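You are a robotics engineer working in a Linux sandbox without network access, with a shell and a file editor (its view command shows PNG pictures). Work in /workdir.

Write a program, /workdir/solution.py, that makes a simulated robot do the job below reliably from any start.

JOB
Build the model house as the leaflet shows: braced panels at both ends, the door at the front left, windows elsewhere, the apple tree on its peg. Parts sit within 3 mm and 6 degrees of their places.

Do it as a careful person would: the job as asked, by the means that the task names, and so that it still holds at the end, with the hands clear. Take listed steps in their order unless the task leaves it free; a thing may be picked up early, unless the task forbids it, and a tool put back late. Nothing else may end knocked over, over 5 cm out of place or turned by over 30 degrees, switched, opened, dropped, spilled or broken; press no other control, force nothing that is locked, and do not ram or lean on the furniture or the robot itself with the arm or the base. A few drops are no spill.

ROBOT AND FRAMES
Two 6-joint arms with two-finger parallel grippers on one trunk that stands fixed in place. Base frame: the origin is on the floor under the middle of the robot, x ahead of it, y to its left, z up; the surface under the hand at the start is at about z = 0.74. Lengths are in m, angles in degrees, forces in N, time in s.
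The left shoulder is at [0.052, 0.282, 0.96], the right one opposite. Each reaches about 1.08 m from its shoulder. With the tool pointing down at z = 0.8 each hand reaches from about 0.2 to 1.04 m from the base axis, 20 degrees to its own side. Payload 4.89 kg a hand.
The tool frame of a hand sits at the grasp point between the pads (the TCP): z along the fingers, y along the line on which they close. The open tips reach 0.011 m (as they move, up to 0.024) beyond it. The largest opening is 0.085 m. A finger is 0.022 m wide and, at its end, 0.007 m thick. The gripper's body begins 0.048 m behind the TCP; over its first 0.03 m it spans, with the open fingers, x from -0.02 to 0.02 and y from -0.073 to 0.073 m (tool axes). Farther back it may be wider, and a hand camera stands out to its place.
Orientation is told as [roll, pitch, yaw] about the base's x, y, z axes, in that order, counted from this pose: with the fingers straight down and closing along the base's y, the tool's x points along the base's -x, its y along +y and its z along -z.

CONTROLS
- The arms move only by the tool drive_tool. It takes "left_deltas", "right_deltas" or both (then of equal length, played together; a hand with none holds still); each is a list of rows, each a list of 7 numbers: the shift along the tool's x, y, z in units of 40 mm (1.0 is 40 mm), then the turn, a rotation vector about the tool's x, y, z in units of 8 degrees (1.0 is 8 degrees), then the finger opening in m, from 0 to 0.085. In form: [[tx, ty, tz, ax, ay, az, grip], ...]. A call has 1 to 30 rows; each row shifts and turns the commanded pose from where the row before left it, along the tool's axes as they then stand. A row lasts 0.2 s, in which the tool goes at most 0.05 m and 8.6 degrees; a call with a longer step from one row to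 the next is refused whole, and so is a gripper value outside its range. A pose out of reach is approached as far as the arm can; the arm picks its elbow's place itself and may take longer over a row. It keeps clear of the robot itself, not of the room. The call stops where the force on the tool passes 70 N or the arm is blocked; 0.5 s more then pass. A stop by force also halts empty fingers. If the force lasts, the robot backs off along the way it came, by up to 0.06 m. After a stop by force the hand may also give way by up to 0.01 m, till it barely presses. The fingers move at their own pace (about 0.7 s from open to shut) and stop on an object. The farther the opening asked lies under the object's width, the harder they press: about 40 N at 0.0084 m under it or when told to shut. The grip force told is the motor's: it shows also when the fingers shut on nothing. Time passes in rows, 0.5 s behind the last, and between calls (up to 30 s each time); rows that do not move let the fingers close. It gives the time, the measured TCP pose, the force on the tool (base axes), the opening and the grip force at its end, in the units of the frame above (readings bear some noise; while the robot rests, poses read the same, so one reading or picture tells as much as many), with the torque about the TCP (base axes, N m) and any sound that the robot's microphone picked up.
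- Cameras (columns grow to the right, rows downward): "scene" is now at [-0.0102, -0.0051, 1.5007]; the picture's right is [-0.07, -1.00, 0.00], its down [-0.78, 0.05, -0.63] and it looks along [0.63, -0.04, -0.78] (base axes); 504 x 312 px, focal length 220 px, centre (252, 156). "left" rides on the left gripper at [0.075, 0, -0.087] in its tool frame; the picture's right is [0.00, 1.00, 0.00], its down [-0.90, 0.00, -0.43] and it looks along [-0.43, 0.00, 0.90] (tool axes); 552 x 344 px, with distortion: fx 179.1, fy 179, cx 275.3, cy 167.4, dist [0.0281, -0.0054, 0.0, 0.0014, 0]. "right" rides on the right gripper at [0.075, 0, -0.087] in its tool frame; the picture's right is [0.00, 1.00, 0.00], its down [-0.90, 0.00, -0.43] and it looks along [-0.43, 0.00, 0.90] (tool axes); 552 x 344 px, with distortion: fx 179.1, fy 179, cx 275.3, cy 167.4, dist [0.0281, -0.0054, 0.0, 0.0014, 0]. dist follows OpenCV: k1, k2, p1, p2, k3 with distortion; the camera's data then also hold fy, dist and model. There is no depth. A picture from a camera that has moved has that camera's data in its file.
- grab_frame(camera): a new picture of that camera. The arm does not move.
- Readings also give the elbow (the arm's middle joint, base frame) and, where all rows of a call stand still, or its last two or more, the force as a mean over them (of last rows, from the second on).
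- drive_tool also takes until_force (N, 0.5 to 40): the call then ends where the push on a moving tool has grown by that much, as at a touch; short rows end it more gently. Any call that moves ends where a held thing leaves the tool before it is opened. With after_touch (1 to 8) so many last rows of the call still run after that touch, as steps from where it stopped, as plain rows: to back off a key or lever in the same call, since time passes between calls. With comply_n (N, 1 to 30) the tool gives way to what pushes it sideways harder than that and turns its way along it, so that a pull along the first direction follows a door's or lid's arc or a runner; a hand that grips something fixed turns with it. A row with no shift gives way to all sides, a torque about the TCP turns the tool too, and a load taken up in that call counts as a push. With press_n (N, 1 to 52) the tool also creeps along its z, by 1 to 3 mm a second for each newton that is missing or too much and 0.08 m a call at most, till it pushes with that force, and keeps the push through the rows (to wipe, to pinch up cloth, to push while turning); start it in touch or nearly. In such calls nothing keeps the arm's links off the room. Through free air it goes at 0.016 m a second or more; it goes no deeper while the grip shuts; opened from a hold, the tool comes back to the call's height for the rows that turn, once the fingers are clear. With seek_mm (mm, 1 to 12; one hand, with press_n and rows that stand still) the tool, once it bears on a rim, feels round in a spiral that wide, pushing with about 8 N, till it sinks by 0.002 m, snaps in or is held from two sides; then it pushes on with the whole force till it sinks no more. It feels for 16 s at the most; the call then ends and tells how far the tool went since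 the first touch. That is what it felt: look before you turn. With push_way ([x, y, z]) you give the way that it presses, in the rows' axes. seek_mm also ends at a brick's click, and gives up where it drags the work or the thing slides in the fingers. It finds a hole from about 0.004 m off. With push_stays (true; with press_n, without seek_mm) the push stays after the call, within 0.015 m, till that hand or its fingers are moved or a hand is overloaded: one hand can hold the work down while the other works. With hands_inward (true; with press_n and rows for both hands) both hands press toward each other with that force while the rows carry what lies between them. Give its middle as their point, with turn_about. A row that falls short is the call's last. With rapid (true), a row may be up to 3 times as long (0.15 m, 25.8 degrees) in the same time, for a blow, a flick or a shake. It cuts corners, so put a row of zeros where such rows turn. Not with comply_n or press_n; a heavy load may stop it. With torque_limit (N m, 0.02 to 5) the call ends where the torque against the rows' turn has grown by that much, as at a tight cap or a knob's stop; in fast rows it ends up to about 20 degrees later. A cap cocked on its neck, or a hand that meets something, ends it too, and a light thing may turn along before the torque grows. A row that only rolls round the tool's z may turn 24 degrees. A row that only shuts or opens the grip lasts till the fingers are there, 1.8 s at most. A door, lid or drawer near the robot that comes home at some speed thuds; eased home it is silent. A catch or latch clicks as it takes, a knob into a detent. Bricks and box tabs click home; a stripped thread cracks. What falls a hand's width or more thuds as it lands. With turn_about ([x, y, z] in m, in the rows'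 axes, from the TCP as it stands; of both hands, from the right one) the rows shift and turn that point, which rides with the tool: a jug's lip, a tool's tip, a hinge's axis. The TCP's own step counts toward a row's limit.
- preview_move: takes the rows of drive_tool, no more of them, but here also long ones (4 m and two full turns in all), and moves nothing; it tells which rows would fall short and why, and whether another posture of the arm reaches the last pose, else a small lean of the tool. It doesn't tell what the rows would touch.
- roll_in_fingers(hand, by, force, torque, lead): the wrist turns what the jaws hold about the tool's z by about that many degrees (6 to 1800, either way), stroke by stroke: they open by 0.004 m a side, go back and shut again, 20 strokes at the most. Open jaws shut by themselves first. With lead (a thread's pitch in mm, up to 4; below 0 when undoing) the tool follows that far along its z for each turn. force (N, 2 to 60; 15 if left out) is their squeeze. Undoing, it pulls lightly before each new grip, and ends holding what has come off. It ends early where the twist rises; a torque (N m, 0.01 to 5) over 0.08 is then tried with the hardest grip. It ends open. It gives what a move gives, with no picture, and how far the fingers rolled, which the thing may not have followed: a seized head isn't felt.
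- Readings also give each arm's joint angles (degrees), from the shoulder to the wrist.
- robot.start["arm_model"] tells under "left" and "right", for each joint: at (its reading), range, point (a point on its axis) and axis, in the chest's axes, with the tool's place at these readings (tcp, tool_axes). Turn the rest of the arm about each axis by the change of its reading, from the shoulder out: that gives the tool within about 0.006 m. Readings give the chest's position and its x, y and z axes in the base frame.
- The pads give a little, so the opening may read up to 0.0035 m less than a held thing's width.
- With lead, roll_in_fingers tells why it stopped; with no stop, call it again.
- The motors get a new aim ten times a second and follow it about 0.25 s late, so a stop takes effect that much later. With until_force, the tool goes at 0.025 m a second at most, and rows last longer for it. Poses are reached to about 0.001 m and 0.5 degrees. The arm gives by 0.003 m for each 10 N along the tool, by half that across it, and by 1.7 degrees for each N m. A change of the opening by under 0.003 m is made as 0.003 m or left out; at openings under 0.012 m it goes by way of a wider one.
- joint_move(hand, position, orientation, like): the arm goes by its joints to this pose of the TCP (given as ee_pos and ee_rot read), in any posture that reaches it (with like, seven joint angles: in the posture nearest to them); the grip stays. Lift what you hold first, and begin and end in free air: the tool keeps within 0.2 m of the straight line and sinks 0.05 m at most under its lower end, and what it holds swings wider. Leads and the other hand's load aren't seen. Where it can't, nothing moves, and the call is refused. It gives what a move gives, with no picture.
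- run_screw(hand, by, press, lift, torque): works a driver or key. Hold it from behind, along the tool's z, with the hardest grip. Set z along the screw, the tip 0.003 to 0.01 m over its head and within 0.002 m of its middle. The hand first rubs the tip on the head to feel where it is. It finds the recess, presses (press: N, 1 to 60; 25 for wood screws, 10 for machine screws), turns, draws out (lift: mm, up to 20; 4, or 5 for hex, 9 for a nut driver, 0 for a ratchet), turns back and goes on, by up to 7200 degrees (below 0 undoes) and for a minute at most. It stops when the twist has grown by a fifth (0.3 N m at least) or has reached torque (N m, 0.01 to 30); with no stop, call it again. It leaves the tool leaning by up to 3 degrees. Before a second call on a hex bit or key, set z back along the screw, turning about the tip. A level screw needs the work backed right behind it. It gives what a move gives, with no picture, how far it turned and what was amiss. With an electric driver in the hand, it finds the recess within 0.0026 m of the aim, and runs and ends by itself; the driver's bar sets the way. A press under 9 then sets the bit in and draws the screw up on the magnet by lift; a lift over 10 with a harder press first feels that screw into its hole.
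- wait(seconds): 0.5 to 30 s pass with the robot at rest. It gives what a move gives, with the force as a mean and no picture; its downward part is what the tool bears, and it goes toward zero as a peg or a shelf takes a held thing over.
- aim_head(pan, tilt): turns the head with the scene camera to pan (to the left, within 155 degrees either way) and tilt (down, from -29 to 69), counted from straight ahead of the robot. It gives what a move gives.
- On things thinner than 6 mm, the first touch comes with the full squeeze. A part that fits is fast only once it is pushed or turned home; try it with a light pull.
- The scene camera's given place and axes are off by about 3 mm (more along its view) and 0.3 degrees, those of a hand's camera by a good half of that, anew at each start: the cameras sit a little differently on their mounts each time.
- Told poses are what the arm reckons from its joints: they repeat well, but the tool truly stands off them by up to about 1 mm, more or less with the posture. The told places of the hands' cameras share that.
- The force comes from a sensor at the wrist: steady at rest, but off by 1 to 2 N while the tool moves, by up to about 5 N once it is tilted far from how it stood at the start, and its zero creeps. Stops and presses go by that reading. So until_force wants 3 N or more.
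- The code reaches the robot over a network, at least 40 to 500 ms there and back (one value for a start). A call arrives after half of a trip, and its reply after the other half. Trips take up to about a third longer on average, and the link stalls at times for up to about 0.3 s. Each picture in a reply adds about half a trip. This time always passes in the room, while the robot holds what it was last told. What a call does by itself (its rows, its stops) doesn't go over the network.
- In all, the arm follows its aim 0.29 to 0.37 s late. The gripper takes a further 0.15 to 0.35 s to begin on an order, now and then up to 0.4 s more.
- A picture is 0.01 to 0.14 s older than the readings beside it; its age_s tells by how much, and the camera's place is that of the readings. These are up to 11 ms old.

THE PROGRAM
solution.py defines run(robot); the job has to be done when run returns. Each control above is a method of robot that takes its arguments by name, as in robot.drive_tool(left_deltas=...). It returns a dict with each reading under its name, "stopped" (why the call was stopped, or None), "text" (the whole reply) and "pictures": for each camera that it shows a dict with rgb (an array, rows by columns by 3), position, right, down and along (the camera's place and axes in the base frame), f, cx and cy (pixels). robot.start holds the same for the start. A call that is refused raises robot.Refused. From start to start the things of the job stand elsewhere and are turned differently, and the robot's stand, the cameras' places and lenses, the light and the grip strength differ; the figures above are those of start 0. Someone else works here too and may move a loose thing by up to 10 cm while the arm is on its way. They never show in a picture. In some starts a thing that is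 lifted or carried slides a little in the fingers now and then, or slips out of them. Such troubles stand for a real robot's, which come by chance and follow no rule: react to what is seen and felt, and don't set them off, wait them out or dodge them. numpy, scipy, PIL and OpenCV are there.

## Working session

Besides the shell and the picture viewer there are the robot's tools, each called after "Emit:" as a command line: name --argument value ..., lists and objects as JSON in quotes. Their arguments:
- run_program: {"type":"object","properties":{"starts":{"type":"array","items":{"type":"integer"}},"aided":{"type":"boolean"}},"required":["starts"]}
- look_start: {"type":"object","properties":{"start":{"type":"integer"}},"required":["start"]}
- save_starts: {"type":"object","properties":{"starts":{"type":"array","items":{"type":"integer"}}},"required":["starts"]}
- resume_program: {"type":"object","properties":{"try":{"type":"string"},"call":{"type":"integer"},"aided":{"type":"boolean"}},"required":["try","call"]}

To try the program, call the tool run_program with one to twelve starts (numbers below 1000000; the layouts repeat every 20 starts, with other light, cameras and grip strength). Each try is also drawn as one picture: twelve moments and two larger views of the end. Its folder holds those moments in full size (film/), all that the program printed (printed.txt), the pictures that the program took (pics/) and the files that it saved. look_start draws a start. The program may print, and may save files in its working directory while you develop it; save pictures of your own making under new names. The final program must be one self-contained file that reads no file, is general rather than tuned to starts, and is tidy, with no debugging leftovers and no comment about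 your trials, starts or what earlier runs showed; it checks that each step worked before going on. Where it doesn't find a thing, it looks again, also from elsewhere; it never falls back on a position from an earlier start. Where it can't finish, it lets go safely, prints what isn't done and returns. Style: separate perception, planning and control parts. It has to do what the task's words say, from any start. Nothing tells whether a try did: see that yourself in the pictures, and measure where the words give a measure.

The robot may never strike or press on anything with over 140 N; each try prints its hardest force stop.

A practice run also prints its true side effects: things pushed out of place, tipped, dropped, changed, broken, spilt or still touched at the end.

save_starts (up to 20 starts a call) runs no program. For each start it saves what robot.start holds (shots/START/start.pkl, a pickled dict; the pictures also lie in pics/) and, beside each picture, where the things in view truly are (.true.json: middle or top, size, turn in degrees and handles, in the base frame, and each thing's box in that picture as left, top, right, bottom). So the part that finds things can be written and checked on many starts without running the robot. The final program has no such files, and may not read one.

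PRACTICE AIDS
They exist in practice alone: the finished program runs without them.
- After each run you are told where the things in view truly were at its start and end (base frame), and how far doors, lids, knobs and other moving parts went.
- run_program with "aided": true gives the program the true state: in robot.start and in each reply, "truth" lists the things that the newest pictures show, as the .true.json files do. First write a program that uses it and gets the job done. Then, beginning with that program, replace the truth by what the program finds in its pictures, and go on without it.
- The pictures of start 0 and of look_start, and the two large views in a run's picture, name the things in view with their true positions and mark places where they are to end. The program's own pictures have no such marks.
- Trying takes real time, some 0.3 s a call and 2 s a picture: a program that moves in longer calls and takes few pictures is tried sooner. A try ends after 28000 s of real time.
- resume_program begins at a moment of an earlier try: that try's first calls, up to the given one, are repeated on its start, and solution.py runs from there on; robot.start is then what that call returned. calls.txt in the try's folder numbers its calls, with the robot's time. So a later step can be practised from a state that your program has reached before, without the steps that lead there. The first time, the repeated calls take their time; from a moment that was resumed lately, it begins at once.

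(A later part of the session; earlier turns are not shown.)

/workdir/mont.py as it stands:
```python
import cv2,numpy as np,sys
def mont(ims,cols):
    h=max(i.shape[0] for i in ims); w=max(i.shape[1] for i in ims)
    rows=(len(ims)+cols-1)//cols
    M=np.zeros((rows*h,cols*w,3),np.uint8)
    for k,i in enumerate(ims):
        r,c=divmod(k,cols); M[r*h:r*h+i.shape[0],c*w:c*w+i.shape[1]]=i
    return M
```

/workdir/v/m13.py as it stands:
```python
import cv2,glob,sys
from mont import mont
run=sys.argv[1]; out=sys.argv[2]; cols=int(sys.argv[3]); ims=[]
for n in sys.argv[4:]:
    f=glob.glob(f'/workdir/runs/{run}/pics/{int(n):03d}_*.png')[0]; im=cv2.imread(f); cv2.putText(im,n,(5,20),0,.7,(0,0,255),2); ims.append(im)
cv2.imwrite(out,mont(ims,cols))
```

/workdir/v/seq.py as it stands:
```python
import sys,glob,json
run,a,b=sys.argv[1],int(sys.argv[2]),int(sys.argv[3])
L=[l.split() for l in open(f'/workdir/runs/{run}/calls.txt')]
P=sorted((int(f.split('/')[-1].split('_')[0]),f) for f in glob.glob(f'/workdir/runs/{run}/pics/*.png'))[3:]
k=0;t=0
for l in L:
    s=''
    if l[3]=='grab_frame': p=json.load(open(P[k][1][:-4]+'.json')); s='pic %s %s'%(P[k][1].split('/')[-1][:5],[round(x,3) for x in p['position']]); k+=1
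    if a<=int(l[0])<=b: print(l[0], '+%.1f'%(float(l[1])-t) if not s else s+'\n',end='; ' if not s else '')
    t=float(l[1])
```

View /workdir/v/a.png

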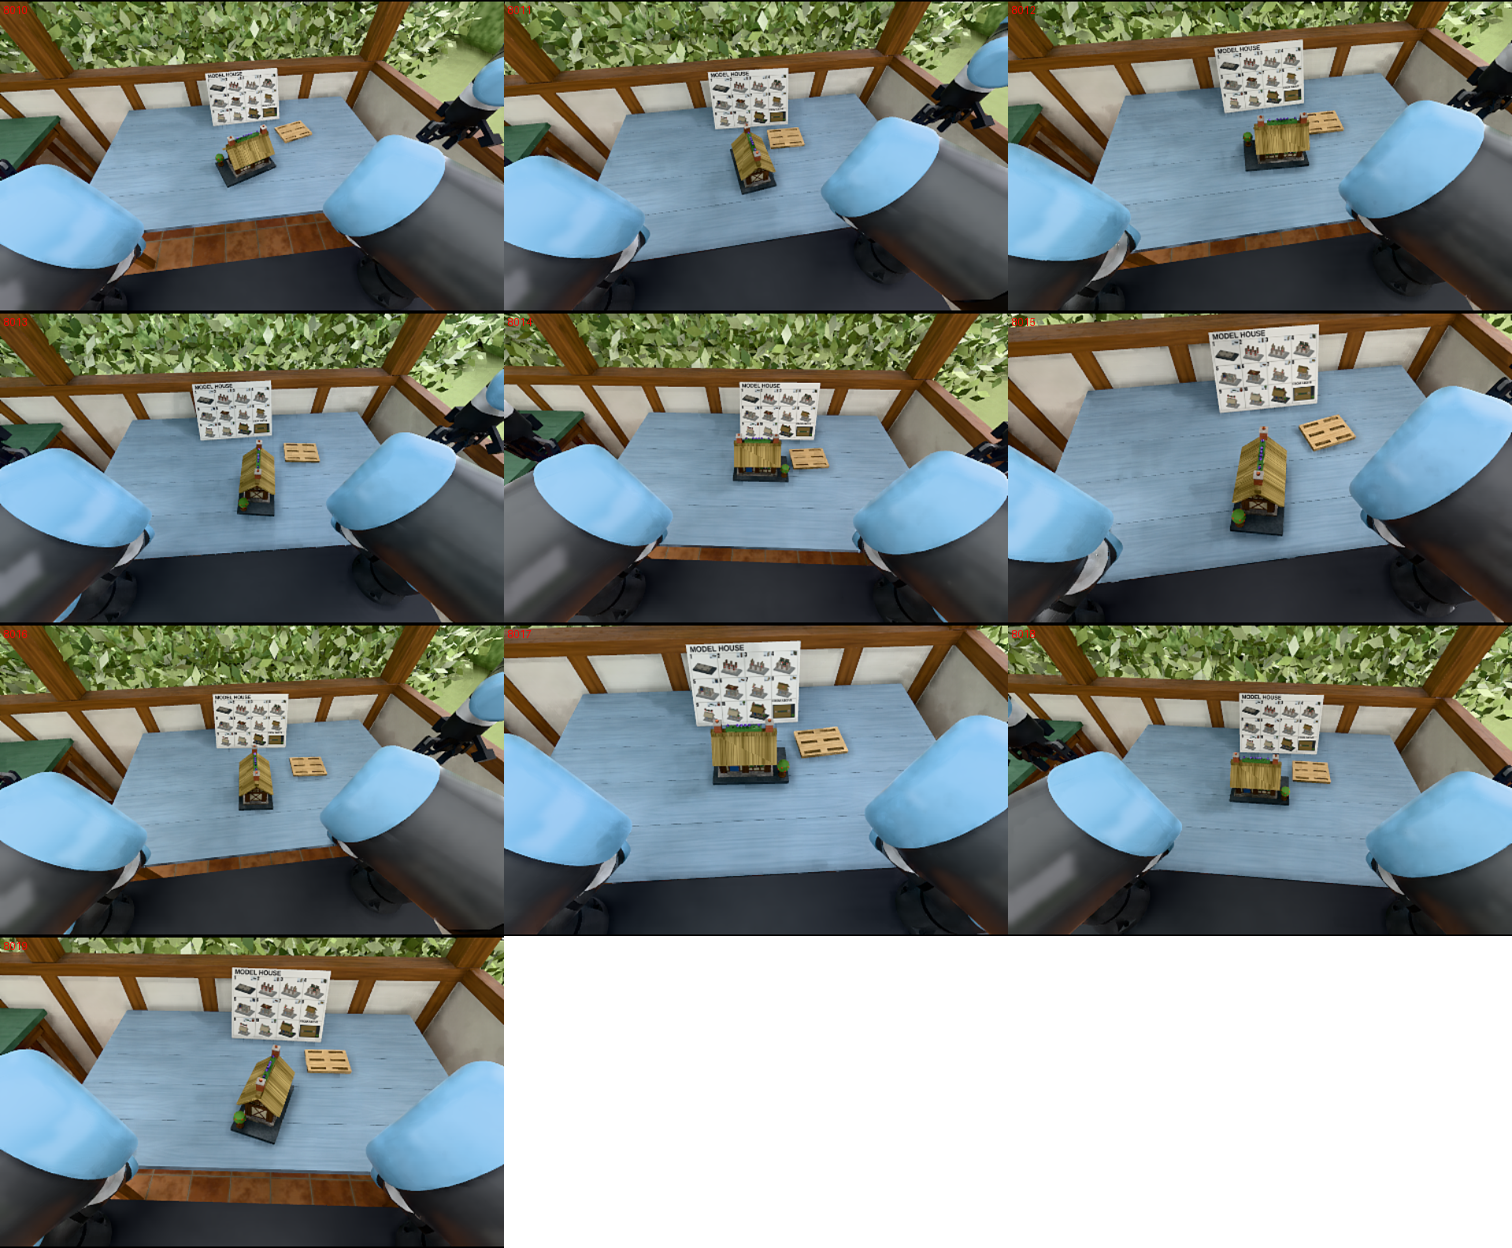

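```bash
cd /workdir && python t_end.py 047_start8011,0.523,-0.064,8 047_start8012,0.56,-0.148,88; python v/seq.py 047_start8012 65 260 | cut -c1-150
```

```text
047_start8011 | ridge [ 0.  -0.1  0.4] tilt 0.8 | chimn [0.3 0.3 0. ] tilt 0.5 | chimn [ 0.2 -0.3  0. ] tilt 0.4 | apple [-0.4  0.5  0.4] tilt 0.6
047_start8012 | ridge [ 0.3 -0.6  0.3] tilt 0.1 | chimn [-0.6 -0.3 -0.3] tilt 0.3 | chimn [ 0.4  0.2 -0.3] tilt 0.1 | apple [-0.5  1.2  0.6] tilt 1.0
65 +8.9; 66 +0.9; 67 pic 088_r [0.444, -0.238, 0.955]
68 +4.5; 69 pic 090_r [0.47, -0.394, 0.958]
70 +3.5; 71 +0.9; 72 pic 094_r [0.434, -0.306, 0.955]
73 +1.3; 74 +3.1; 75 +1.5; 76 +2.2; 77 +1.3; 78 pic 100_r [0.444, -0.237, 0.936]
79 +2.2; 80 +1.5; 81 +2.3; 82 +2.0; 83 +1.1; 84 +0.9; 85 pic 108_r [0.444, -0.238, 0.973]
86 +1.7; 87 +1.9; 88 +1.2; 89 pic 113_r [0.445, -0.161, 0.955]
90 +3.6; 91 pic 115_r [0.393, -0.353, 0.958]
92 +3.6; 93 +0.9; 94 pic 118_r [0.411, -0.258, 0.954]
95 +1.3; 96 +3.1; 97 +1.4; 98 +2.7; 99 +0.5; 100 +2.1; 101 +1.3; 102 +5.8; 103 pic 129_r [0.55, -0.057, 0.995]
104 +4.5; 105 pic 131_r [0.415, -0.134, 1.01]
106 +4.9; 107 pic 133_r [0.49, -0.269, 1.012]
108 +4.4; 109 pic 136_r [0.626, -0.195, 1.019]
110 +13.0; 111 +3.1; 112 pic 140_r [0.546, -0.084, 1.007]
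113 +4.5; 114 pic 142_r [0.435, -0.145, 1.018]
115 +4.7; 116 pic 144_r [0.495, -0.255, 1.007]
117 +4.4; 118 pic 146_r [0.607, -0.195, 1.019]
119 +12.7; 120 +2.0; 121 pic 150_r [0.446, -0.161, 0.954]
122 +4.0; 123 pic 152_r [0.508, -0.123, 0.993]
124 +3.5; 125 +1.1; 126 pic 155_r [0.444, -0.193, 0.974]
127 +1.2; 128 +3.1; 129 +1.3; 130 +1.8; 131 +1.3; 132 pic 162_r [0.446, -0.161, 0.937]
133 +1.0; 134 +1.6; 135 +1.2; 136 +1.3; 137 +2.6; 138 pic 168_r [0.289, -0.149, 0.959]
139 +1.1; 140 +2.9; 141 +2.1; 142 +1.5; 143 +1.1; 144 +1.1; 145 +4.5; 146 pic 177_r [0.377, -0.04, 1.029]
147 +4.4; 148 pic 179_r [0.261, -0.142, 1.03]
149 +4.9; 150 pic 181_r [0.363, -0.26, 1.029]
151 +4.2; 152 pic 184_r [0.48, -0.158, 1.03]
153 +8.3; 154 +0.9; 155 pic 187_r [0.447, -0.16, 0.962]
156 +5.0; 157 pic 189_r [0.361, -0.077, 0.957]
158 +3.7; 159 +0.9; 160 pic 193_r [0.3, -0.15, 0.955]
161 +1.3; 162 +2.9; 163 +1.5; 164 +2.6; 165 +1.3; 166 pic 199_r [0.447, -0.161, 0.942]
167 +2.2; 168 +2.1; 169 +1.3; 170 +1.1; 171 pic 204_r [0.447, -0.161, 0.975]
172 +2.0; 173 +2.7; 174 +1.1; 175 pic 209_r [0.449, -0.086, 0.956]
176 +3.9; 177 pic 211_r [0.516, -0.385, 0.958]
178 +3.6; 179 +1.0; 180 pic 214_r [0.547, -0.292, 0.954]
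181 +1.3; 182 +3.1; 183 +1.3; 184 +3.6; 185 +3.1; 186 pic 221_r [0.449, -0.085, 0.935]
187 +2.2; 188 +2.2; 189 +1.3; 190 +1.1; 191 pic 226_r [0.449, -0.085, 0.973]
192 +1.9; 193 +5.3; 194 +0.9; 195 pic 230_r [0.591, -0.318, 0.955]
196 +3.9; 197 +0.9; 198 pic 233_r [0.975, -0.475, 1.036]
199 +3.7; 200 +0.9; 201 pic 237_r [0.879, -0.462, 0.955]
202 +1.2; 203 +3.2; 204 +1.5; 205 +2.8; 206 +2.0; 207 +1.2; 208 +7.7; 209 +0.9; 210 pic 246_r [0.798, -0.22, 0.993]
211 +4.5; 212 pic 249_r [0.644, -0.246, 0.992]
213 +4.7; 214 pic 251_r [0.668, -0.399, 0.992]
215 +4.5; 216 pic 253_r [0.823, -0.374, 0.991]
217 +13.0; 218 +2.9; 219 pic 257_r [0.857, -0.274, 0.992]
220 +4.4; 221 pic 259_r [0.731, -0.287, 0.992]
222 +4.7; 223 pic 261_r [0.744, -0.413, 0.993]
224 +4.4; 225 pic 263_r [0.87, -0.4, 0.992]
226 +12.3; 227 +0.9; 228 pic 267_r [0.518, -0.241, 0.955]
229 +4.4; 230 +0.9; 231 pic 270_r [0.753, -0.404, 0.958]
232 +3.6; 233 +1.0; 234 pic 273_r [0.734, -0.308, 0.954]
235 +1.3; 236 +3.1; 237 +1.6; 238 +3.3; 239 +1.4; 240 pic 279_r [0.519, -0.24, 0.935]
241 +2.0; 242 +2.3; 243 +1.3; 244 +1.1; 245 pic 284_r [0.517, -0.241, 0.976]
246 +4.1; 247 +1.1; 248 pic 288_r [0.522, -0.165, 0.955]
249 +5.3; 250 pic 290_r [0.623, -0.667, 0.959]
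251 +3.5; 252 +0.9; 253 pic 293_r [0.6, -0.572, 0.954]
254 +1.3; 255 +3.1; 256 +1.3; 257 +4.6; 258 +3.1; 259 pic 299_r [0.522, -0.165, 0.935]
260 +2.2; 
```

```bash
cd /workdir && python v/seq.py 047_start8017 65 620 | cut -c1-130
```

```text
65 +5.4; 66 +1.4; 67 pic 088_l [0.537, 0.085, 0.955]
68 +4.1; 69 pic 091_l [0.731, 0.081, 0.958]
70 +3.9; 71 +1.2; 72 pic 094_l [0.674, 0.005, 0.954]
73 +1.7; 74 +3.4; 75 +1.7; 76 +2.8; 77 +1.6; 78 pic 101_l [0.538, 0.086, 0.935]
79 +2.5; 80 +2.3; 81 +2.0; 82 +1.3; 83 pic 107_l [0.538, 0.084, 0.972]
84 +7.9; 85 +1.2; 86 +6.0; 87 +1.4; 88 pic 113_r [0.536, 0.01, 0.955]
89 +3.5; 90 pic 115_r [0.673, -0.182, 0.958]
91 +4.1; 92 +1.1; 93 pic 118_r [0.712, -0.091, 0.954]
94 +3.4; 95 +4.0; 96 +1.2; 97 pic 123_r [0.533, 0.008, 0.954]
98 +3.7; 99 pic 125_r [0.679, -0.194, 0.958]
100 +4.0; 101 +1.2; 102 pic 129_r [0.697, -0.099, 0.954]
103 +1.6; 104 +3.4; 105 +1.8; 106 +3.2; 107 +1.6; 108 pic 135_r [0.534, 0.009, 0.935]
109 +2.6; 110 +1.8; 111 +2.5; 112 +2.0; 113 +1.3; 114 +1.3; 115 pic 143_r [0.535, 0.009, 0.973]
116 +2.5; 117 +3.2; 118 +1.3; 119 pic 147_r [0.532, -0.067, 0.956]
120 +4.4; 121 pic 150_r [0.466, -0.246, 0.957]
122 +4.0; 123 +1.1; 124 pic 153_r [0.43, -0.336, 0.954]
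125 +2.7; 126 +4.2; 127 +1.1; 128 pic 157_r [0.533, -0.068, 0.955]
129 +3.7; 130 pic 160_r [0.428, -0.33, 0.958]
131 +3.8; 132 +1.2; 133 pic 163_r [0.471, -0.244, 0.954]
134 +1.7; 135 +3.4; 136 +1.5; 137 +3.6; 138 +1.6; 139 pic 169_r [0.532, -0.068, 0.935]
140 +2.6; 141 +2.4; 142 +1.6; 143 +1.3; 144 pic 175_r [0.531, -0.068, 0.972]
145 +2.6; 146 +3.4; 147 +1.2; 148 pic 179_r [0.462, 0.086, 0.956]
149 +6.3; 150 pic 182_r [0.388, -0.353, 0.96]
151 +3.8; 152 +1.2; 153 pic 185_r [0.382, -0.257, 0.954]
154 +1.7; 155 +3.3; 156 +1.6; 157 +4.0; 158 +1.5; 159 pic 191_r [0.461, 0.086, 0.936]
160 +2.6; 161 +2.5; 162 +1.7; 163 +1.4; 164 pic 197_r [0.459, 0.087, 0.972]
165 +1.9; 166 +2.1; 167 +1.2; 168 pic 201_r [0.459, 0.01, 0.962]
169 +4.7; 170 pic 203_r [0.31, -0.2, 0.959]
171 +4.0; 172 +1.1; 173 pic 207_r [0.259, -0.282, 0.954]
174 +1.8; 175 +3.2; 176 +1.6; 177 +3.9; 178 +1.5; 179 pic 213_r [0.46, 0.011, 0.942]
180 +2.5; 181 +1.7; 182 +2.6; 183 +2.0; 184 +1.3; 185 +1.3; 186 pic 221_r [0.457, 0.011, 0.972]
187 +2.3; 188 +3.0; 189 +1.3; 190 pic 225_r [0.456, -0.066, 0.955]
191 +6.3; 192 pic 227_r [0.507, -0.563, 0.959]
193 +4.0; 194 +1.2; 195 pic 230_r [0.47, -0.472, 0.954]
196 +1.7; 197 +3.4; 198 +1.7; 199 +4.4; 200 +1.8; 201 +7.0; 202 +7.0; 203 +6.9; 204 +3.6; 205 +3.1; 206 pic 243_r [0.347, -0.313, 
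207 +1.4; 208 +2.2; 209 +2.3; 210 +1.6; 211 +1.3; 212 +5.1; 213 pic 250_r [0.472, -0.259, 1.028]
214 +5.0; 215 pic 252_r [0.319, -0.289, 1.029]
216 +5.4; 217 pic 255_r [0.349, -0.442, 1.03]
218 +4.6; 219 pic 257_r [0.501, -0.412, 1.029]
220 +6.7; 221 +1.1; 222 pic 260_r [0.529, -0.143, 0.955]
223 +5.1; 224 pic 262_r [0.462, -0.397, 0.957]
225 +4.0; 226 +1.2; 227 pic 266_r [0.367, -0.414, 0.954]
228 +1.7; 229 +7.8; 230 +1.1; 231 pic 270_r [0.626, -0.347, 1.016]
232 +4.8; 233 pic 272_r [0.469, -0.345, 1.017]
234 +5.2; 235 pic 274_r [0.468, -0.502, 1.016]
236 +4.6; 237 pic 276_r [0.624, -0.503, 1.017]
238 +13.3; 239 +3.3; 240 pic 280_r [0.624, -0.398, 0.947]
241 +4.8; 242 pic 282_r [0.496, -0.389, 0.959]
243 +5.0; 244 pic 284_r [0.488, -0.515, 0.947]
245 +4.9; 246 pic 286_r [0.614, -0.525, 0.953]
247 +13.7; 248 +1.6; 249 pic 290_r [0.457, -0.065, 0.96]
250 +6.2; 251 pic 292_r [0.355, -0.406, 0.959]
252 +3.8; 253 +1.2; 254 pic 295_r [0.341, -0.311, 0.954]
255 +1.6; 256 +3.3; 257 +1.8; 258 +3.6; 259 +1.8; 260 pic 301_r [0.457, -0.066, 0.941]
261 +2.6; 262 +2.4; 263 +1.6; 264 +1.3; 265 pic 307_r [0.456, -0.065, 0.972]
266 +2.2; 267 +2.8; 268 pic 310_r [0.5, 0.086, 0.996]
269 +4.8; 270 +1.5; 271 pic 313_r [0.644, -0.23, 0.945]
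272 +4.0; 273 +1.8; 274 pic 316_r [0.713, -0.161, 0.941]
275 +1.6; 276 +2.8; 277 +1.6; 278 +4.1; 279 +2.0; 280 pic 322_r [0.5, 0.086, 0.995]
281 +2.5; 282 +5.0; 283 +1.6; 284 +1.3; 285 pic 328_r [0.498, 0.086, 0.964]
286 +1.7; 287 +3.8; 288 pic 331_r [0.494, -0.066, 0.997]
289 +4.6; 290 +1.6; 291 pic 334_r [0.601, -0.326, 0.944]
292 +4.0; 293 +1.8; 294 pic 337_r [0.67, -0.256, 0.941]
295 +1.5; 296 +2.8; 297 +1.8; 298 +4.1; 299 +1.9; 300 pic 343_r [0.494, -0.068, 0.997]
301 +2.4; 302 +4.9; 303 +1.6; 304 +1.4; 305 pic 349_r [0.493, -0.066, 0.965]
306 +2.1; 307 +4.9; 308 pic 352_r [0.608, -0.031, 0.996]
309 +4.8; 310 +1.5; 311 pic 355_r [0.598, -0.26, 0.944]
312 +4.1; 313 +1.7; 314 pic 358_r [0.674, -0.316, 0.941]
315 +1.7; 316 +2.7; 317 +1.9; 318 +3.8; 319 +2.0; 320 pic 364_r [0.607, -0.031, 0.997]
321 +2.4; 322 +5.0; 323 +1.6; 324 +1.3; 325 pic 370_r [0.608, -0.032, 0.965]
326 +1.8; 327 +3.2; 328 pic 373_r [0.607, -0.107, 0.997]
329 +5.0; 330 +1.6; 331 pic 376_r [0.554, -0.354, 0.944]
332 +4.0; 333 +1.7; 334 pic 379_r [0.634, -0.41, 0.94]
335 +1.6; 336 +2.7; 337 +1.6; 338 +3.8; 339 +2.0; 340 pic 385_r [0.606, -0.107, 0.996]
341 +2.3; 342 +5.0; 343 +1.6; 344 +1.3; 345 pic 391_r [0.606, -0.111, 0.969]
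346 +2.0; 347 +2.3; 348 pic 394_r [0.53, -0.104, 0.997]
349 +4.8; 350 +1.6; 351 pic 397_r [0.656, -0.346, 0.945]
352 +4.0; 353 +1.7; 354 pic 400_r [0.734, -0.401, 0.94]
355 +1.6; 356 +2.8; 357 +1.7; 358 +4.0; 359 +2.0; 360 pic 406_r [0.529, -0.106, 0.996]
361 +2.7; 362 +5.0; 363 +1.7; 364 +1.3; 365 pic 411_r [0.529, -0.105, 0.964]
366 +2.3; 367 +2.3; 368 pic 415_r [0.532, -0.028, 0.996]
369 +4.7; 370 +1.6; 371 pic 418_r [0.546, -0.265, 0.944]
372 +4.0; 373 +1.8; 374 pic 421_r [0.626, -0.319, 0.94]
375 +1.6; 376 +2.8; 377 +1.6; 378 +3.8; 379 +2.0; 380 pic 427_r [0.532, -0.029, 0.995]
381 +2.3; 382 +5.0; 383 +1.6; 384 +1.4; 385 pic 432_r [0.533, -0.028, 0.965]
386 +6.7; 387 +1.2; 388 +6.1; 389 +1.1; 390 pic 438_l [0.573, 0.083, 1.006]
391 +4.7; 392 +3.4; 393 pic 441_l [0.33, 0.269, 0.897]
394 +4.3; 395 +3.6; 396 pic 444_l [0.27, 0.193, 0.893]
397 +1.7; 398 +2.0; 399 +1.6; 400 +4.2; 401 +1.6; 402 pic 450_l [0.574, 0.083, 0.982]
403 +2.9; 404 +2.1; 405 +1.5; 406 +1.2; 407 pic 455_l [0.574, 0.082, 0.991]
408 +6.3; 409 +7.3; 410 +1.1; 411 pic 460_r [0.5, 0.085, 1.026]
412 +5.7; 413 +2.0; 414 pic 463_r [0.738, -0.342, 0.934]
415 +4.0; 416 +2.2; 417 pic 466_r [0.683, -0.421, 0.93]
418 +1.5; 419 +3.1; 420 +1.8; 421 +5.2; 422 +1.6; 423 pic 472_r [0.5, 0.085, 0.997]
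424 +2.4; 425 +2.0; 426 +1.5; 427 +1.4; 428 pic 477_r [0.5, 0.085, 1.032]
429 +2.8; 430 +4.5; 431 +4.0; 432 pic 482_r [0.542, -0.383, 0.886]
433 +4.2; 434 +4.2; 435 pic 485_r [0.626, -0.43, 0.876]
436 +1.5; 437 +1.7; 438 +2.2; 439 +7.2; 440 +2.6; 441 +2.1; 442 pic 492_r [0.377, -0.391, 0.849]
443 +7.5; 444 +1.2; 445 +4.2; 446 +1.2; 447 pic 497_l [0.372, -0.174, 0.918]
448 +1.4; 449 +2.4; 450 +1.6; 451 +1.6; 452 +1.5; 453 +4.1; 454 +2.5; 455 +2.4; 456 +7.1; 457 +1.1; 458 +7.5; 459 +1.7; 460 +1.2; 
462 +4.8; 463 pic 514_r [0.358, -0.237, 0.988]
464 +5.2; 465 pic 516_r [0.408, -0.385, 0.987]
466 +4.7; 467 pic 518_r [0.556, -0.335, 0.987]
468 +12.6; 469 +3.4; 470 pic 521_r [0.518, -0.217, 0.949]
471 +5.0; 472 pic 524_r [0.399, -0.253, 0.948]
473 +5.1; 474 pic 526_r [0.434, -0.374, 0.947]
475 +4.9; 476 pic 528_r [0.556, -0.337, 0.947]
477 +13.9; 478 +1.8; 479 +4.0; 480 pic 532_r [0.46, -0.221, 0.886]
481 +4.3; 482 +4.2; 483 pic 535_r [0.547, -0.266, 0.876]
484 +1.5; 485 +1.8; 486 +2.2; 487 +7.0; 488 +5.2; 489 +2.4; 490 pic 542_r [0.413, 0.114, 0.925]
491 +8.6; 492 +1.6; 493 +1.1; 494 +4.4; 495 +1.2; 496 pic 549_l [0.509, 0.228, 0.92]
497 +1.4; 498 +2.4; 499 +1.6; 500 +1.6; 501 +1.5; 502 +7.0; 503 +1.2; 504 +7.0; 505 +1.6; 506 +1.2; 507 pic 560_l [0.308, -0.145, 
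508 +3.2; 509 +3.0; 510 +1.6; 511 +1.1; 512 pic 565_l [0.293, -0.121, 0.812]
513 +7.1; 514 +1.4; 515 +6.0; 516 +1.2; 517 pic 570_r [0.497, -0.067, 1.026]
518 +4.5; 519 +2.0; 520 pic 574_r [0.307, -0.292, 0.934]
521 +4.0; 522 +2.1; 523 pic 577_r [0.343, -0.2, 0.93]
524 +1.6; 525 +3.0; 526 +1.7; 527 +3.7; 528 +1.5; 529 pic 583_r [0.496, -0.066, 0.999]
530 +2.3; 531 +2.0; 532 +1.7; 533 +1.3; 534 pic 588_r [0.495, -0.067, 1.034]
535 +6.9; 536 +1.2; 537 +6.0; 538 +1.2; 539 pic 593_l [0.576, 0.083, 1.072]
540 +4.7; 541 +1.4; 542 pic 596_l [0.64, 0.343, 0.964]
543 +4.0; 544 +1.2; 545 pic 599_l [0.714, 0.407, 0.953]
546 +1.7; 547 +4.3; 548 pic 602_l [0.802, 0.398, 1.028]
549 +4.8; 550 pic 605_l [0.647, 0.419, 1.028]
551 +5.0; 552 pic 607_l [0.626, 0.265, 1.029]
553 +4.9; 554 pic 609_l [0.78, 0.243, 1.028]
555 +14.2; 556 +3.4; 557 pic 612_l [0.841, 0.416, 1.045]
558 +4.8; 559 pic 614_l [0.716, 0.426, 1.046]
560 +5.1; 561 pic 616_l [0.704, 0.299, 1.045]
562 +4.9; 563 pic 618_l [0.83, 0.288, 1.046]
564 +13.7; 565 +1.6; 566 pic 621_l [0.577, 0.083, 1.072]
567 +5.2; 568 +1.3; 569 pic 624_l [0.7, 0.373, 0.964]
570 +4.0; 571 +1.2; 572 pic 628_l [0.776, 0.433, 0.953]
573 +1.6; 574 +2.1; 575 +1.8; 576 +5.0; 577 +1.8; 578 pic 634_l [0.578, 0.084, 1.071]
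579 +2.9; 580 +3.5; 581 +1.5; 582 +1.2; 583 pic 639_l [0.575, 0.084, 1.056]
584 +5.8; 585 +1.2; 586 +7.8; 587 +3.0; 588 +1.1; 589 pic 645_r [0.591, 0.169, 1.066]
590 +5.4; 591 pic 647_r [0.392, 0.011, 1.066]
592 +6.0; 593 pic 649_r [0.552, -0.189, 1.064]
594 +5.2; 595 pic 651_r [0.75, -0.029, 1.064]
596 +6.4; 597 pic 653_r [0.572, -0.036, 1.093]
598 +4.1; 599 +3.3; 600 pic 657_r [0.357, -0.107, 0.897]
601 +4.2; 602 +3.6; 603 pic 660_r [0.449, -0.135, 0.894]
604 +1.7; 605 +2.3; 606 +1.6; 607 +3.8; 608 +1.8; 609 pic 666_r [0.571, -0.036, 1.067]
610 +2.8; 611 +2.2; 612 +1.3; 613 +1.2; 614 pic 671_r [0.572, -0.035, 1.082]
615 +6.5; 616 +5.4; 617 +1.3; 618 pic 675_l [0.578, 0.16, 1.1]
619 +5.0; 620 +2.8; 
```

```bash
cd /workdir && PYTHONPATH=$PYTHONPATH:. python v/m13.py 047_start8017 v/a.png 3 227 230 243 252 255 257 266 272 282; PYTHONPATH=$PYTHONPATH:. python v/m13.py 047_start8012 v/b.png 3 131 152 155 162 168 179; sed -n 195,206p runs/047_start8017/calls.txt; ls runs/047_start8017 runs/047_start8017/film
```

```text
195 469.3 s grab_frame
196 471.0 s drive_tool
197 474.4 s drive_tool
198 476.1 s drive_tool
199 480.5 s drive_tool
200 482.3 s drive_tool
201 489.3 s drive_tool
202 496.3 s drive_tool
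203 503.2 s drive_tool
204 506.8 s drive_tool
205 509.9 s drive_tool
206 510.2 s grab_frame
runs/047_start8017:
calls.txt
film
film.png
pics
printed.txt
solution.py

runs/047_start8017/film:
00_0s.png
01_41s.png
02_130s.png
03_192s.png
04_275s.png
05_426s.png
06_600s.png
07_924s.png
08_1084s.png
09_1279s.png
10_1572s.png
11_1802s.png
```

View /workdir/v/a.png

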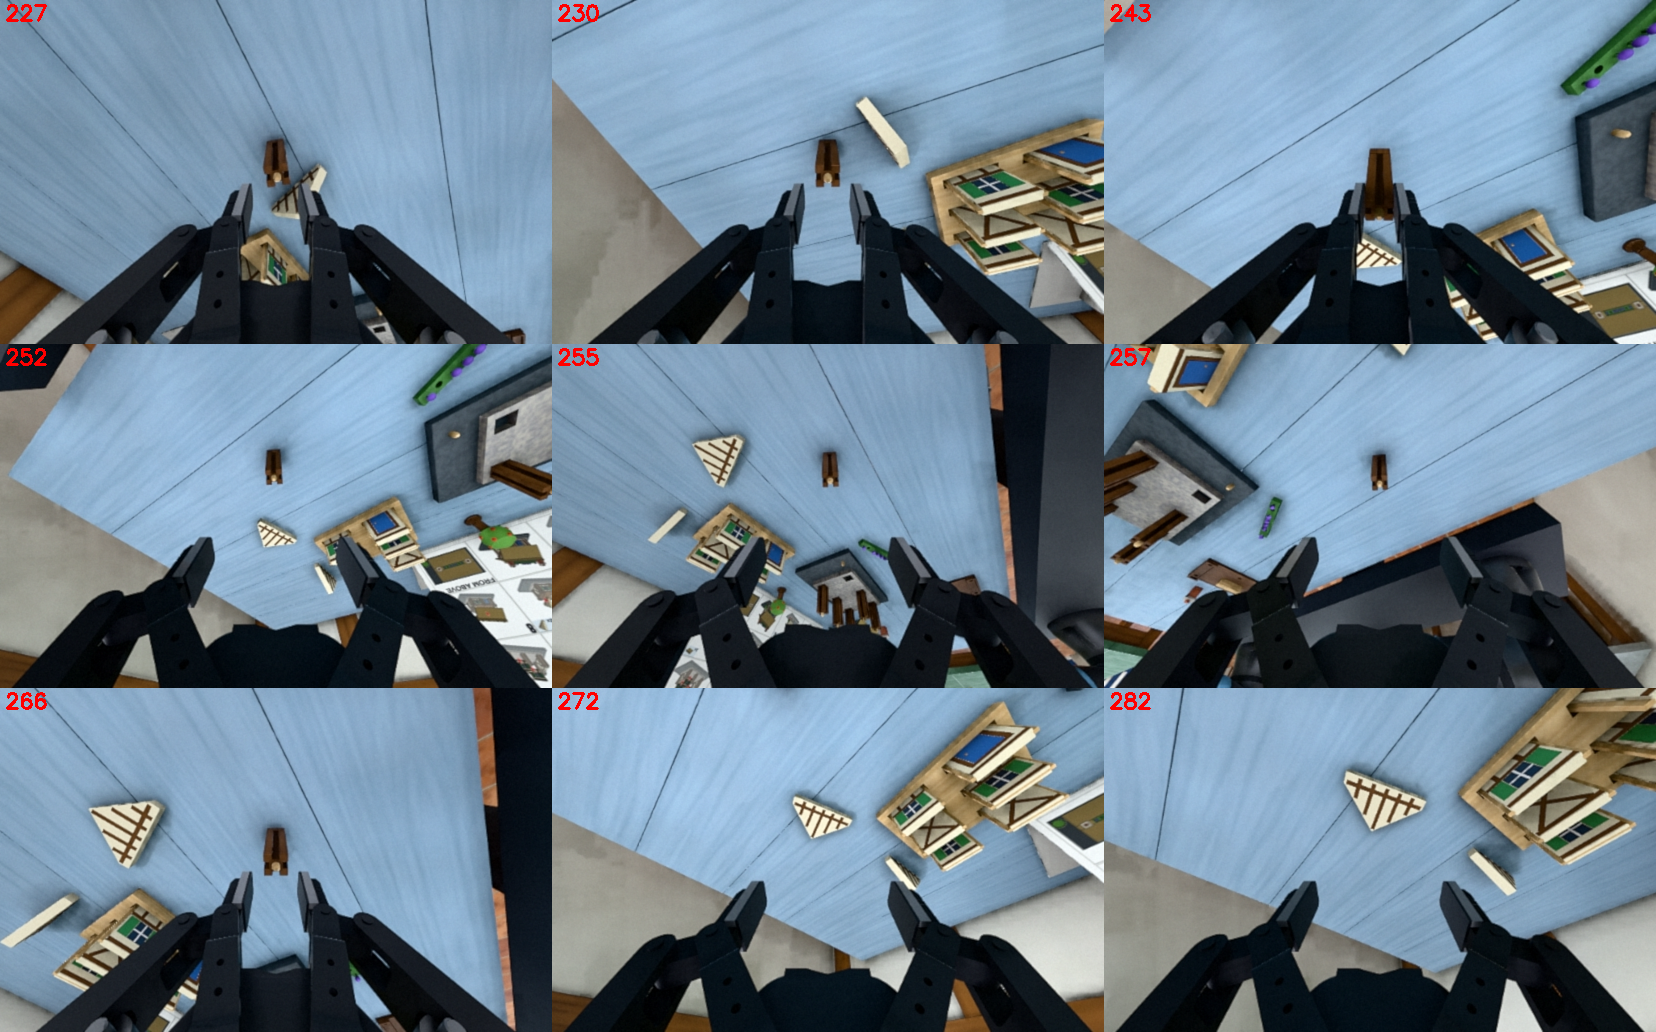

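View /workdir/v/b.png

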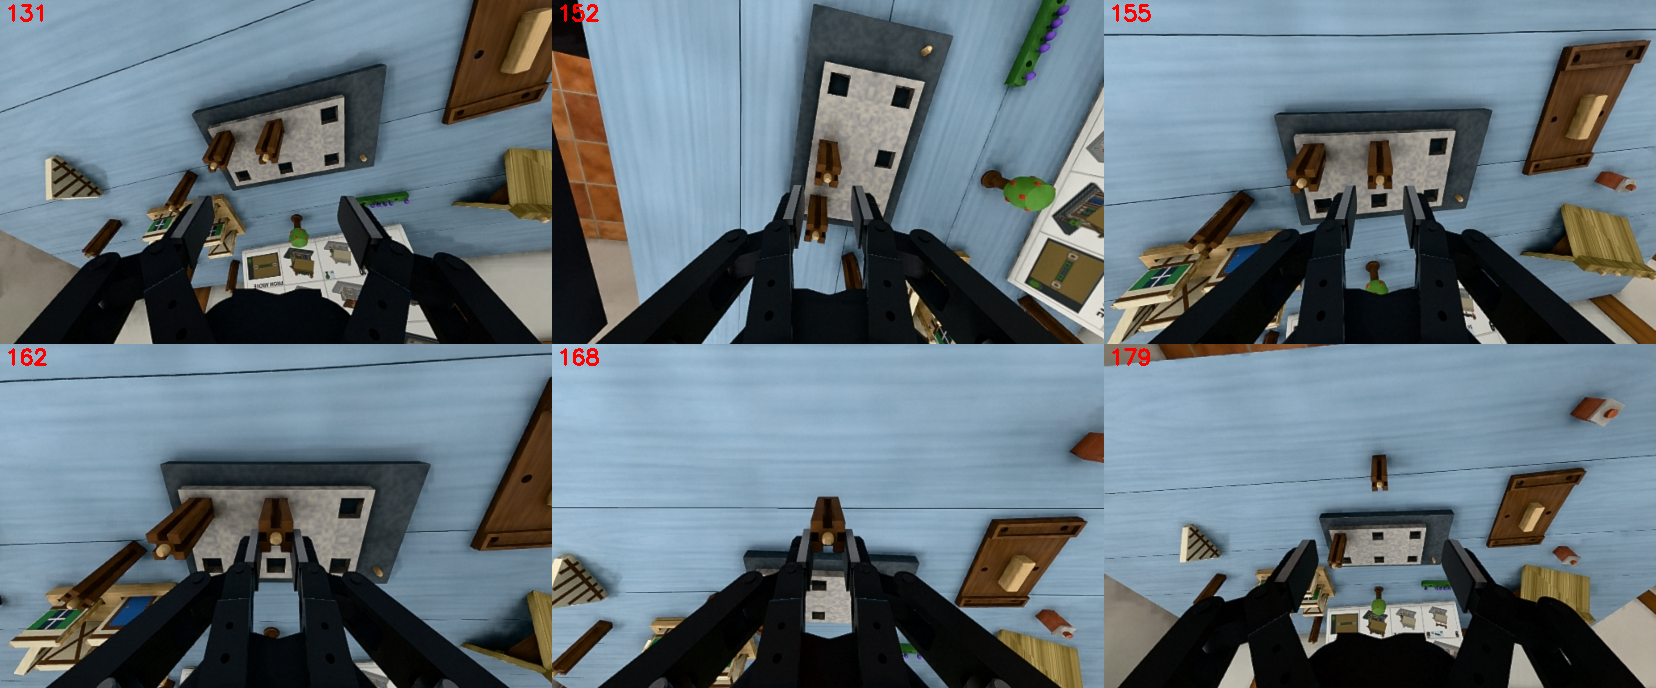

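```bash
cd /workdir && sed -n 1,20p src/d2_planning.py; grep -n "CARRYING_GAP" src/*.py; grep -n "def route" -B2 -A62 src/d2_planning.py; grep -n "class Relief" -A60 src/*.py | cut -d- -f2- | head -80
```

```text
WIDEST = 0.085
FLYING_HEIGHT = TABLE_Z + 0.105
CARRYING_GAP = 0.06
HOVER = 0.018
SEATED = 0.002
MOST_LEAN = 61.0
# The lower half of a ball that encloses a joint of the arm, at points close enough for no part to fit between them.
BOWL = MM * np.array([(x, y, -np.sqrt(74 ** 2 - x ** 2 - y ** 2))
                      for x, y in itertools.product(range(-72, 73, 8), repeat=2) if np.hypot(x, y) < 74])


def hand_at(opening):
    return hand_shape(round(float(np.clip(opening, 0, WIDEST)), 3))


def hand_cloud(opening):
    return np.vstack([hand_at(opening).cloud, CAMERA_HOUSING.cloud])

src/d2_planning.py:5:CARRYING_GAP = 0.06
src/d2_planning.py:145:        lift = max(CARRYING_GAP, hover + 0.02)
src/d2_planning.py:365:            floor, room = TABLE_Z + CARRYING_GAP, 0.032
src/f_job.py:176:        self.travel(arm, raised(goal @ inverse(arm.hold), CARRYING_GAP))
358-                yield tool
359-
360:    def route(self, arm, goal, others=()):
361-        """The way to the air above a pose: straight up, then across above everything; a load gets more room."""
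362-        start, cloud, floor, room = arm.pose, EMPTY_HAND, FLYING_HEIGHT, 0.022
363-        if arm.load:
364-            cloud = np.vstack([hand_cloud(arm.width), carry(arm.hold, arm.load.shape.cloud)])
365-            floor, room = TABLE_Z + CARRYING_GAP, 0.032
366-        relief = self.airspace([arm.load], others)
367-        rolls = [(arm.linkage.posture(pose) or [0])[0] for pose in (start, goal)]
368-        first, last = (pose @ upright(yaw=roll) for pose, roll in zip((start, goal), rolls))
369-        across = np.linalg.norm(goal[:2, 3] - start[:2, 3])
370-        turning = turn_between(first, last) + abs(rolls[1] - rolls[0])
371-        count = 1 + int(max(across / 0.018, turning / 4))
372-        poses = [blend(first, last, s) @ upright(yaw=-np.interp(s, (0, 1), rolls))
373-                 for s in np.linspace(0, 1, count + 1)]
374-        heights = []
375-        for pose in poses:
376-            points, posture = carry(pose, cloud), arm.linkage.posture(pose)
377-            clearances = [relief.clearance(points) - room, points[:, 2].min() - floor]
378-            if posture:
379-                clearances.append(relief.clearance(arm_cloud(posture[1])) - 0.02)
380-            heights.append(pose[2, 3] - min(0, *clearances))
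381-        steps = np.abs(np.arange(count + 1)[:, None] - np.arange(count + 1))
382-        heights = (np.array(heights) - 0.015 * np.maximum(steps - 1, 0)).max(1)
383-        flight = [raised(pose, height - pose[2, 3]) for pose, height in zip(poses, heights)]
384-        return [flight[0], *flight[:-1:2], flight[-1], flight[-1]]
src/a_geometry.py:310:class Relief:
311-    """A map of the highest surface above each point of the table, to the millimetre."""
312-
313-    ORIGIN, SIZE = np.array([0.0, -1.0]), np.array([1400, 2000])
314-
315-    def __init__(self, things, level):
316-        self.heights = np.full(self.SIZE, level, np.float32)
317-        for thing in things:
318-            for solid in thing.shape.solids:
319-                self.add(solid, thing.pose)
320-
321-    def add(self, solid, pose):
322-        cells = (carry(pose, solid.points)[:, :2] - self.ORIGIN) / MM
323-        low = np.clip(cells.min(0), 0, self.SIZE).astype(int)
324-        high = np.clip(cells.max(0) + 2, 0, self.SIZE).astype(int)
325-        x, y = (np.float32(o + MM * np.arange(a, b)) for o, a, b in zip(self.ORIGIN, low, high))
326-        top, bottom = np.inf, -np.inf
327-        for normal, offset in zip(solid.normals @ pose[:3, :3].T, solid.offsets):
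328-            nx, ny, nz, room = np.float32([*normal, offset + normal @ pose[:3, 3]])
329-            level = (room - nx * x[:, None] - ny * y) / (nz if abs(nz) > 1e-4 else np.copysign(1e-4, nz))
330-            top, bottom = (top, np.maximum(bottom, level)) if np.signbit(nz) else (np.minimum(top, level), bottom)
331-        window = self.heights[low[0]:high[0], low[1]:high[1]]
332-        np.maximum(window, np.where(top >= bottom, top, 0), out=window)
333-
334-    def widened(self, margin):
335-        """The same map with everything on it broader by a margin."""
336-        size = 2 * round(margin / MM) + 1
337-        wider = copy.copy(self)
338-        wider.heights = cv2.dilate(self.heights, np.ones((size, size), np.uint8))
339-        return wider
340-
341-    def level(self, points):
342-        cells = np.clip(np.rint((points[..., :2] - self.ORIGIN) / MM).astype(int), 0, self.SIZE - 1)
343-        return self.heights[cells[..., 0], cells[..., 1]]
344-
345-    def clearance(self, points):
346-        """How far a set of points, or each of many sets, could sink before it touches."""
347-        return (points[..., 2] - self.level(points)).min(-1)
```

```bash
cd /workdir && md5sum solution.py v/final7.py runs/046_start8000/solution.py runs/047_start8019/solution.py; grep -nE "open\(|pickle|json|imwrite|truth|aided|TODO|debug|trial|start ?[0-9]{2,}" solution.py; grep -nE "^(import|from) |^# [A-Z]" solution.py; awk 'length>120' solution.py | wc -l; python -m py_compile solution.py && echo ok
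```

```text
aaa48cfcdb82252a9e8d223110b31486  solution.py
aaa48cfcdb82252a9e8d223110b31486  v/final7.py
aaa48cfcdb82252a9e8d223110b31486  runs/046_start8000/solution.py
aaa48cfcdb82252a9e8d223110b31486  runs/047_start8019/solution.py
7:import collections
8:import contextlib
9:import copy
10:import functools
11:import itertools
13:import cv2
14:import numpy as np
15:from scipy.optimize import linear_sum_assignment
16:from scipy.spatial import ConvexHull
17:from scipy.spatial.distance import cdist
18:from scipy.spatial.transform import Rotation
21:# Geometry
351:# The kit and the robot's hand
538:# Tones of each material: share, mean and spread of brightness and two hues (see colour_features).
574:# Perception
1354:# Planning
1416:# The lower half of a ball that encloses a joint of the arm, at points close enough for no part to fit between them.
1795:# Control
0
ok
```

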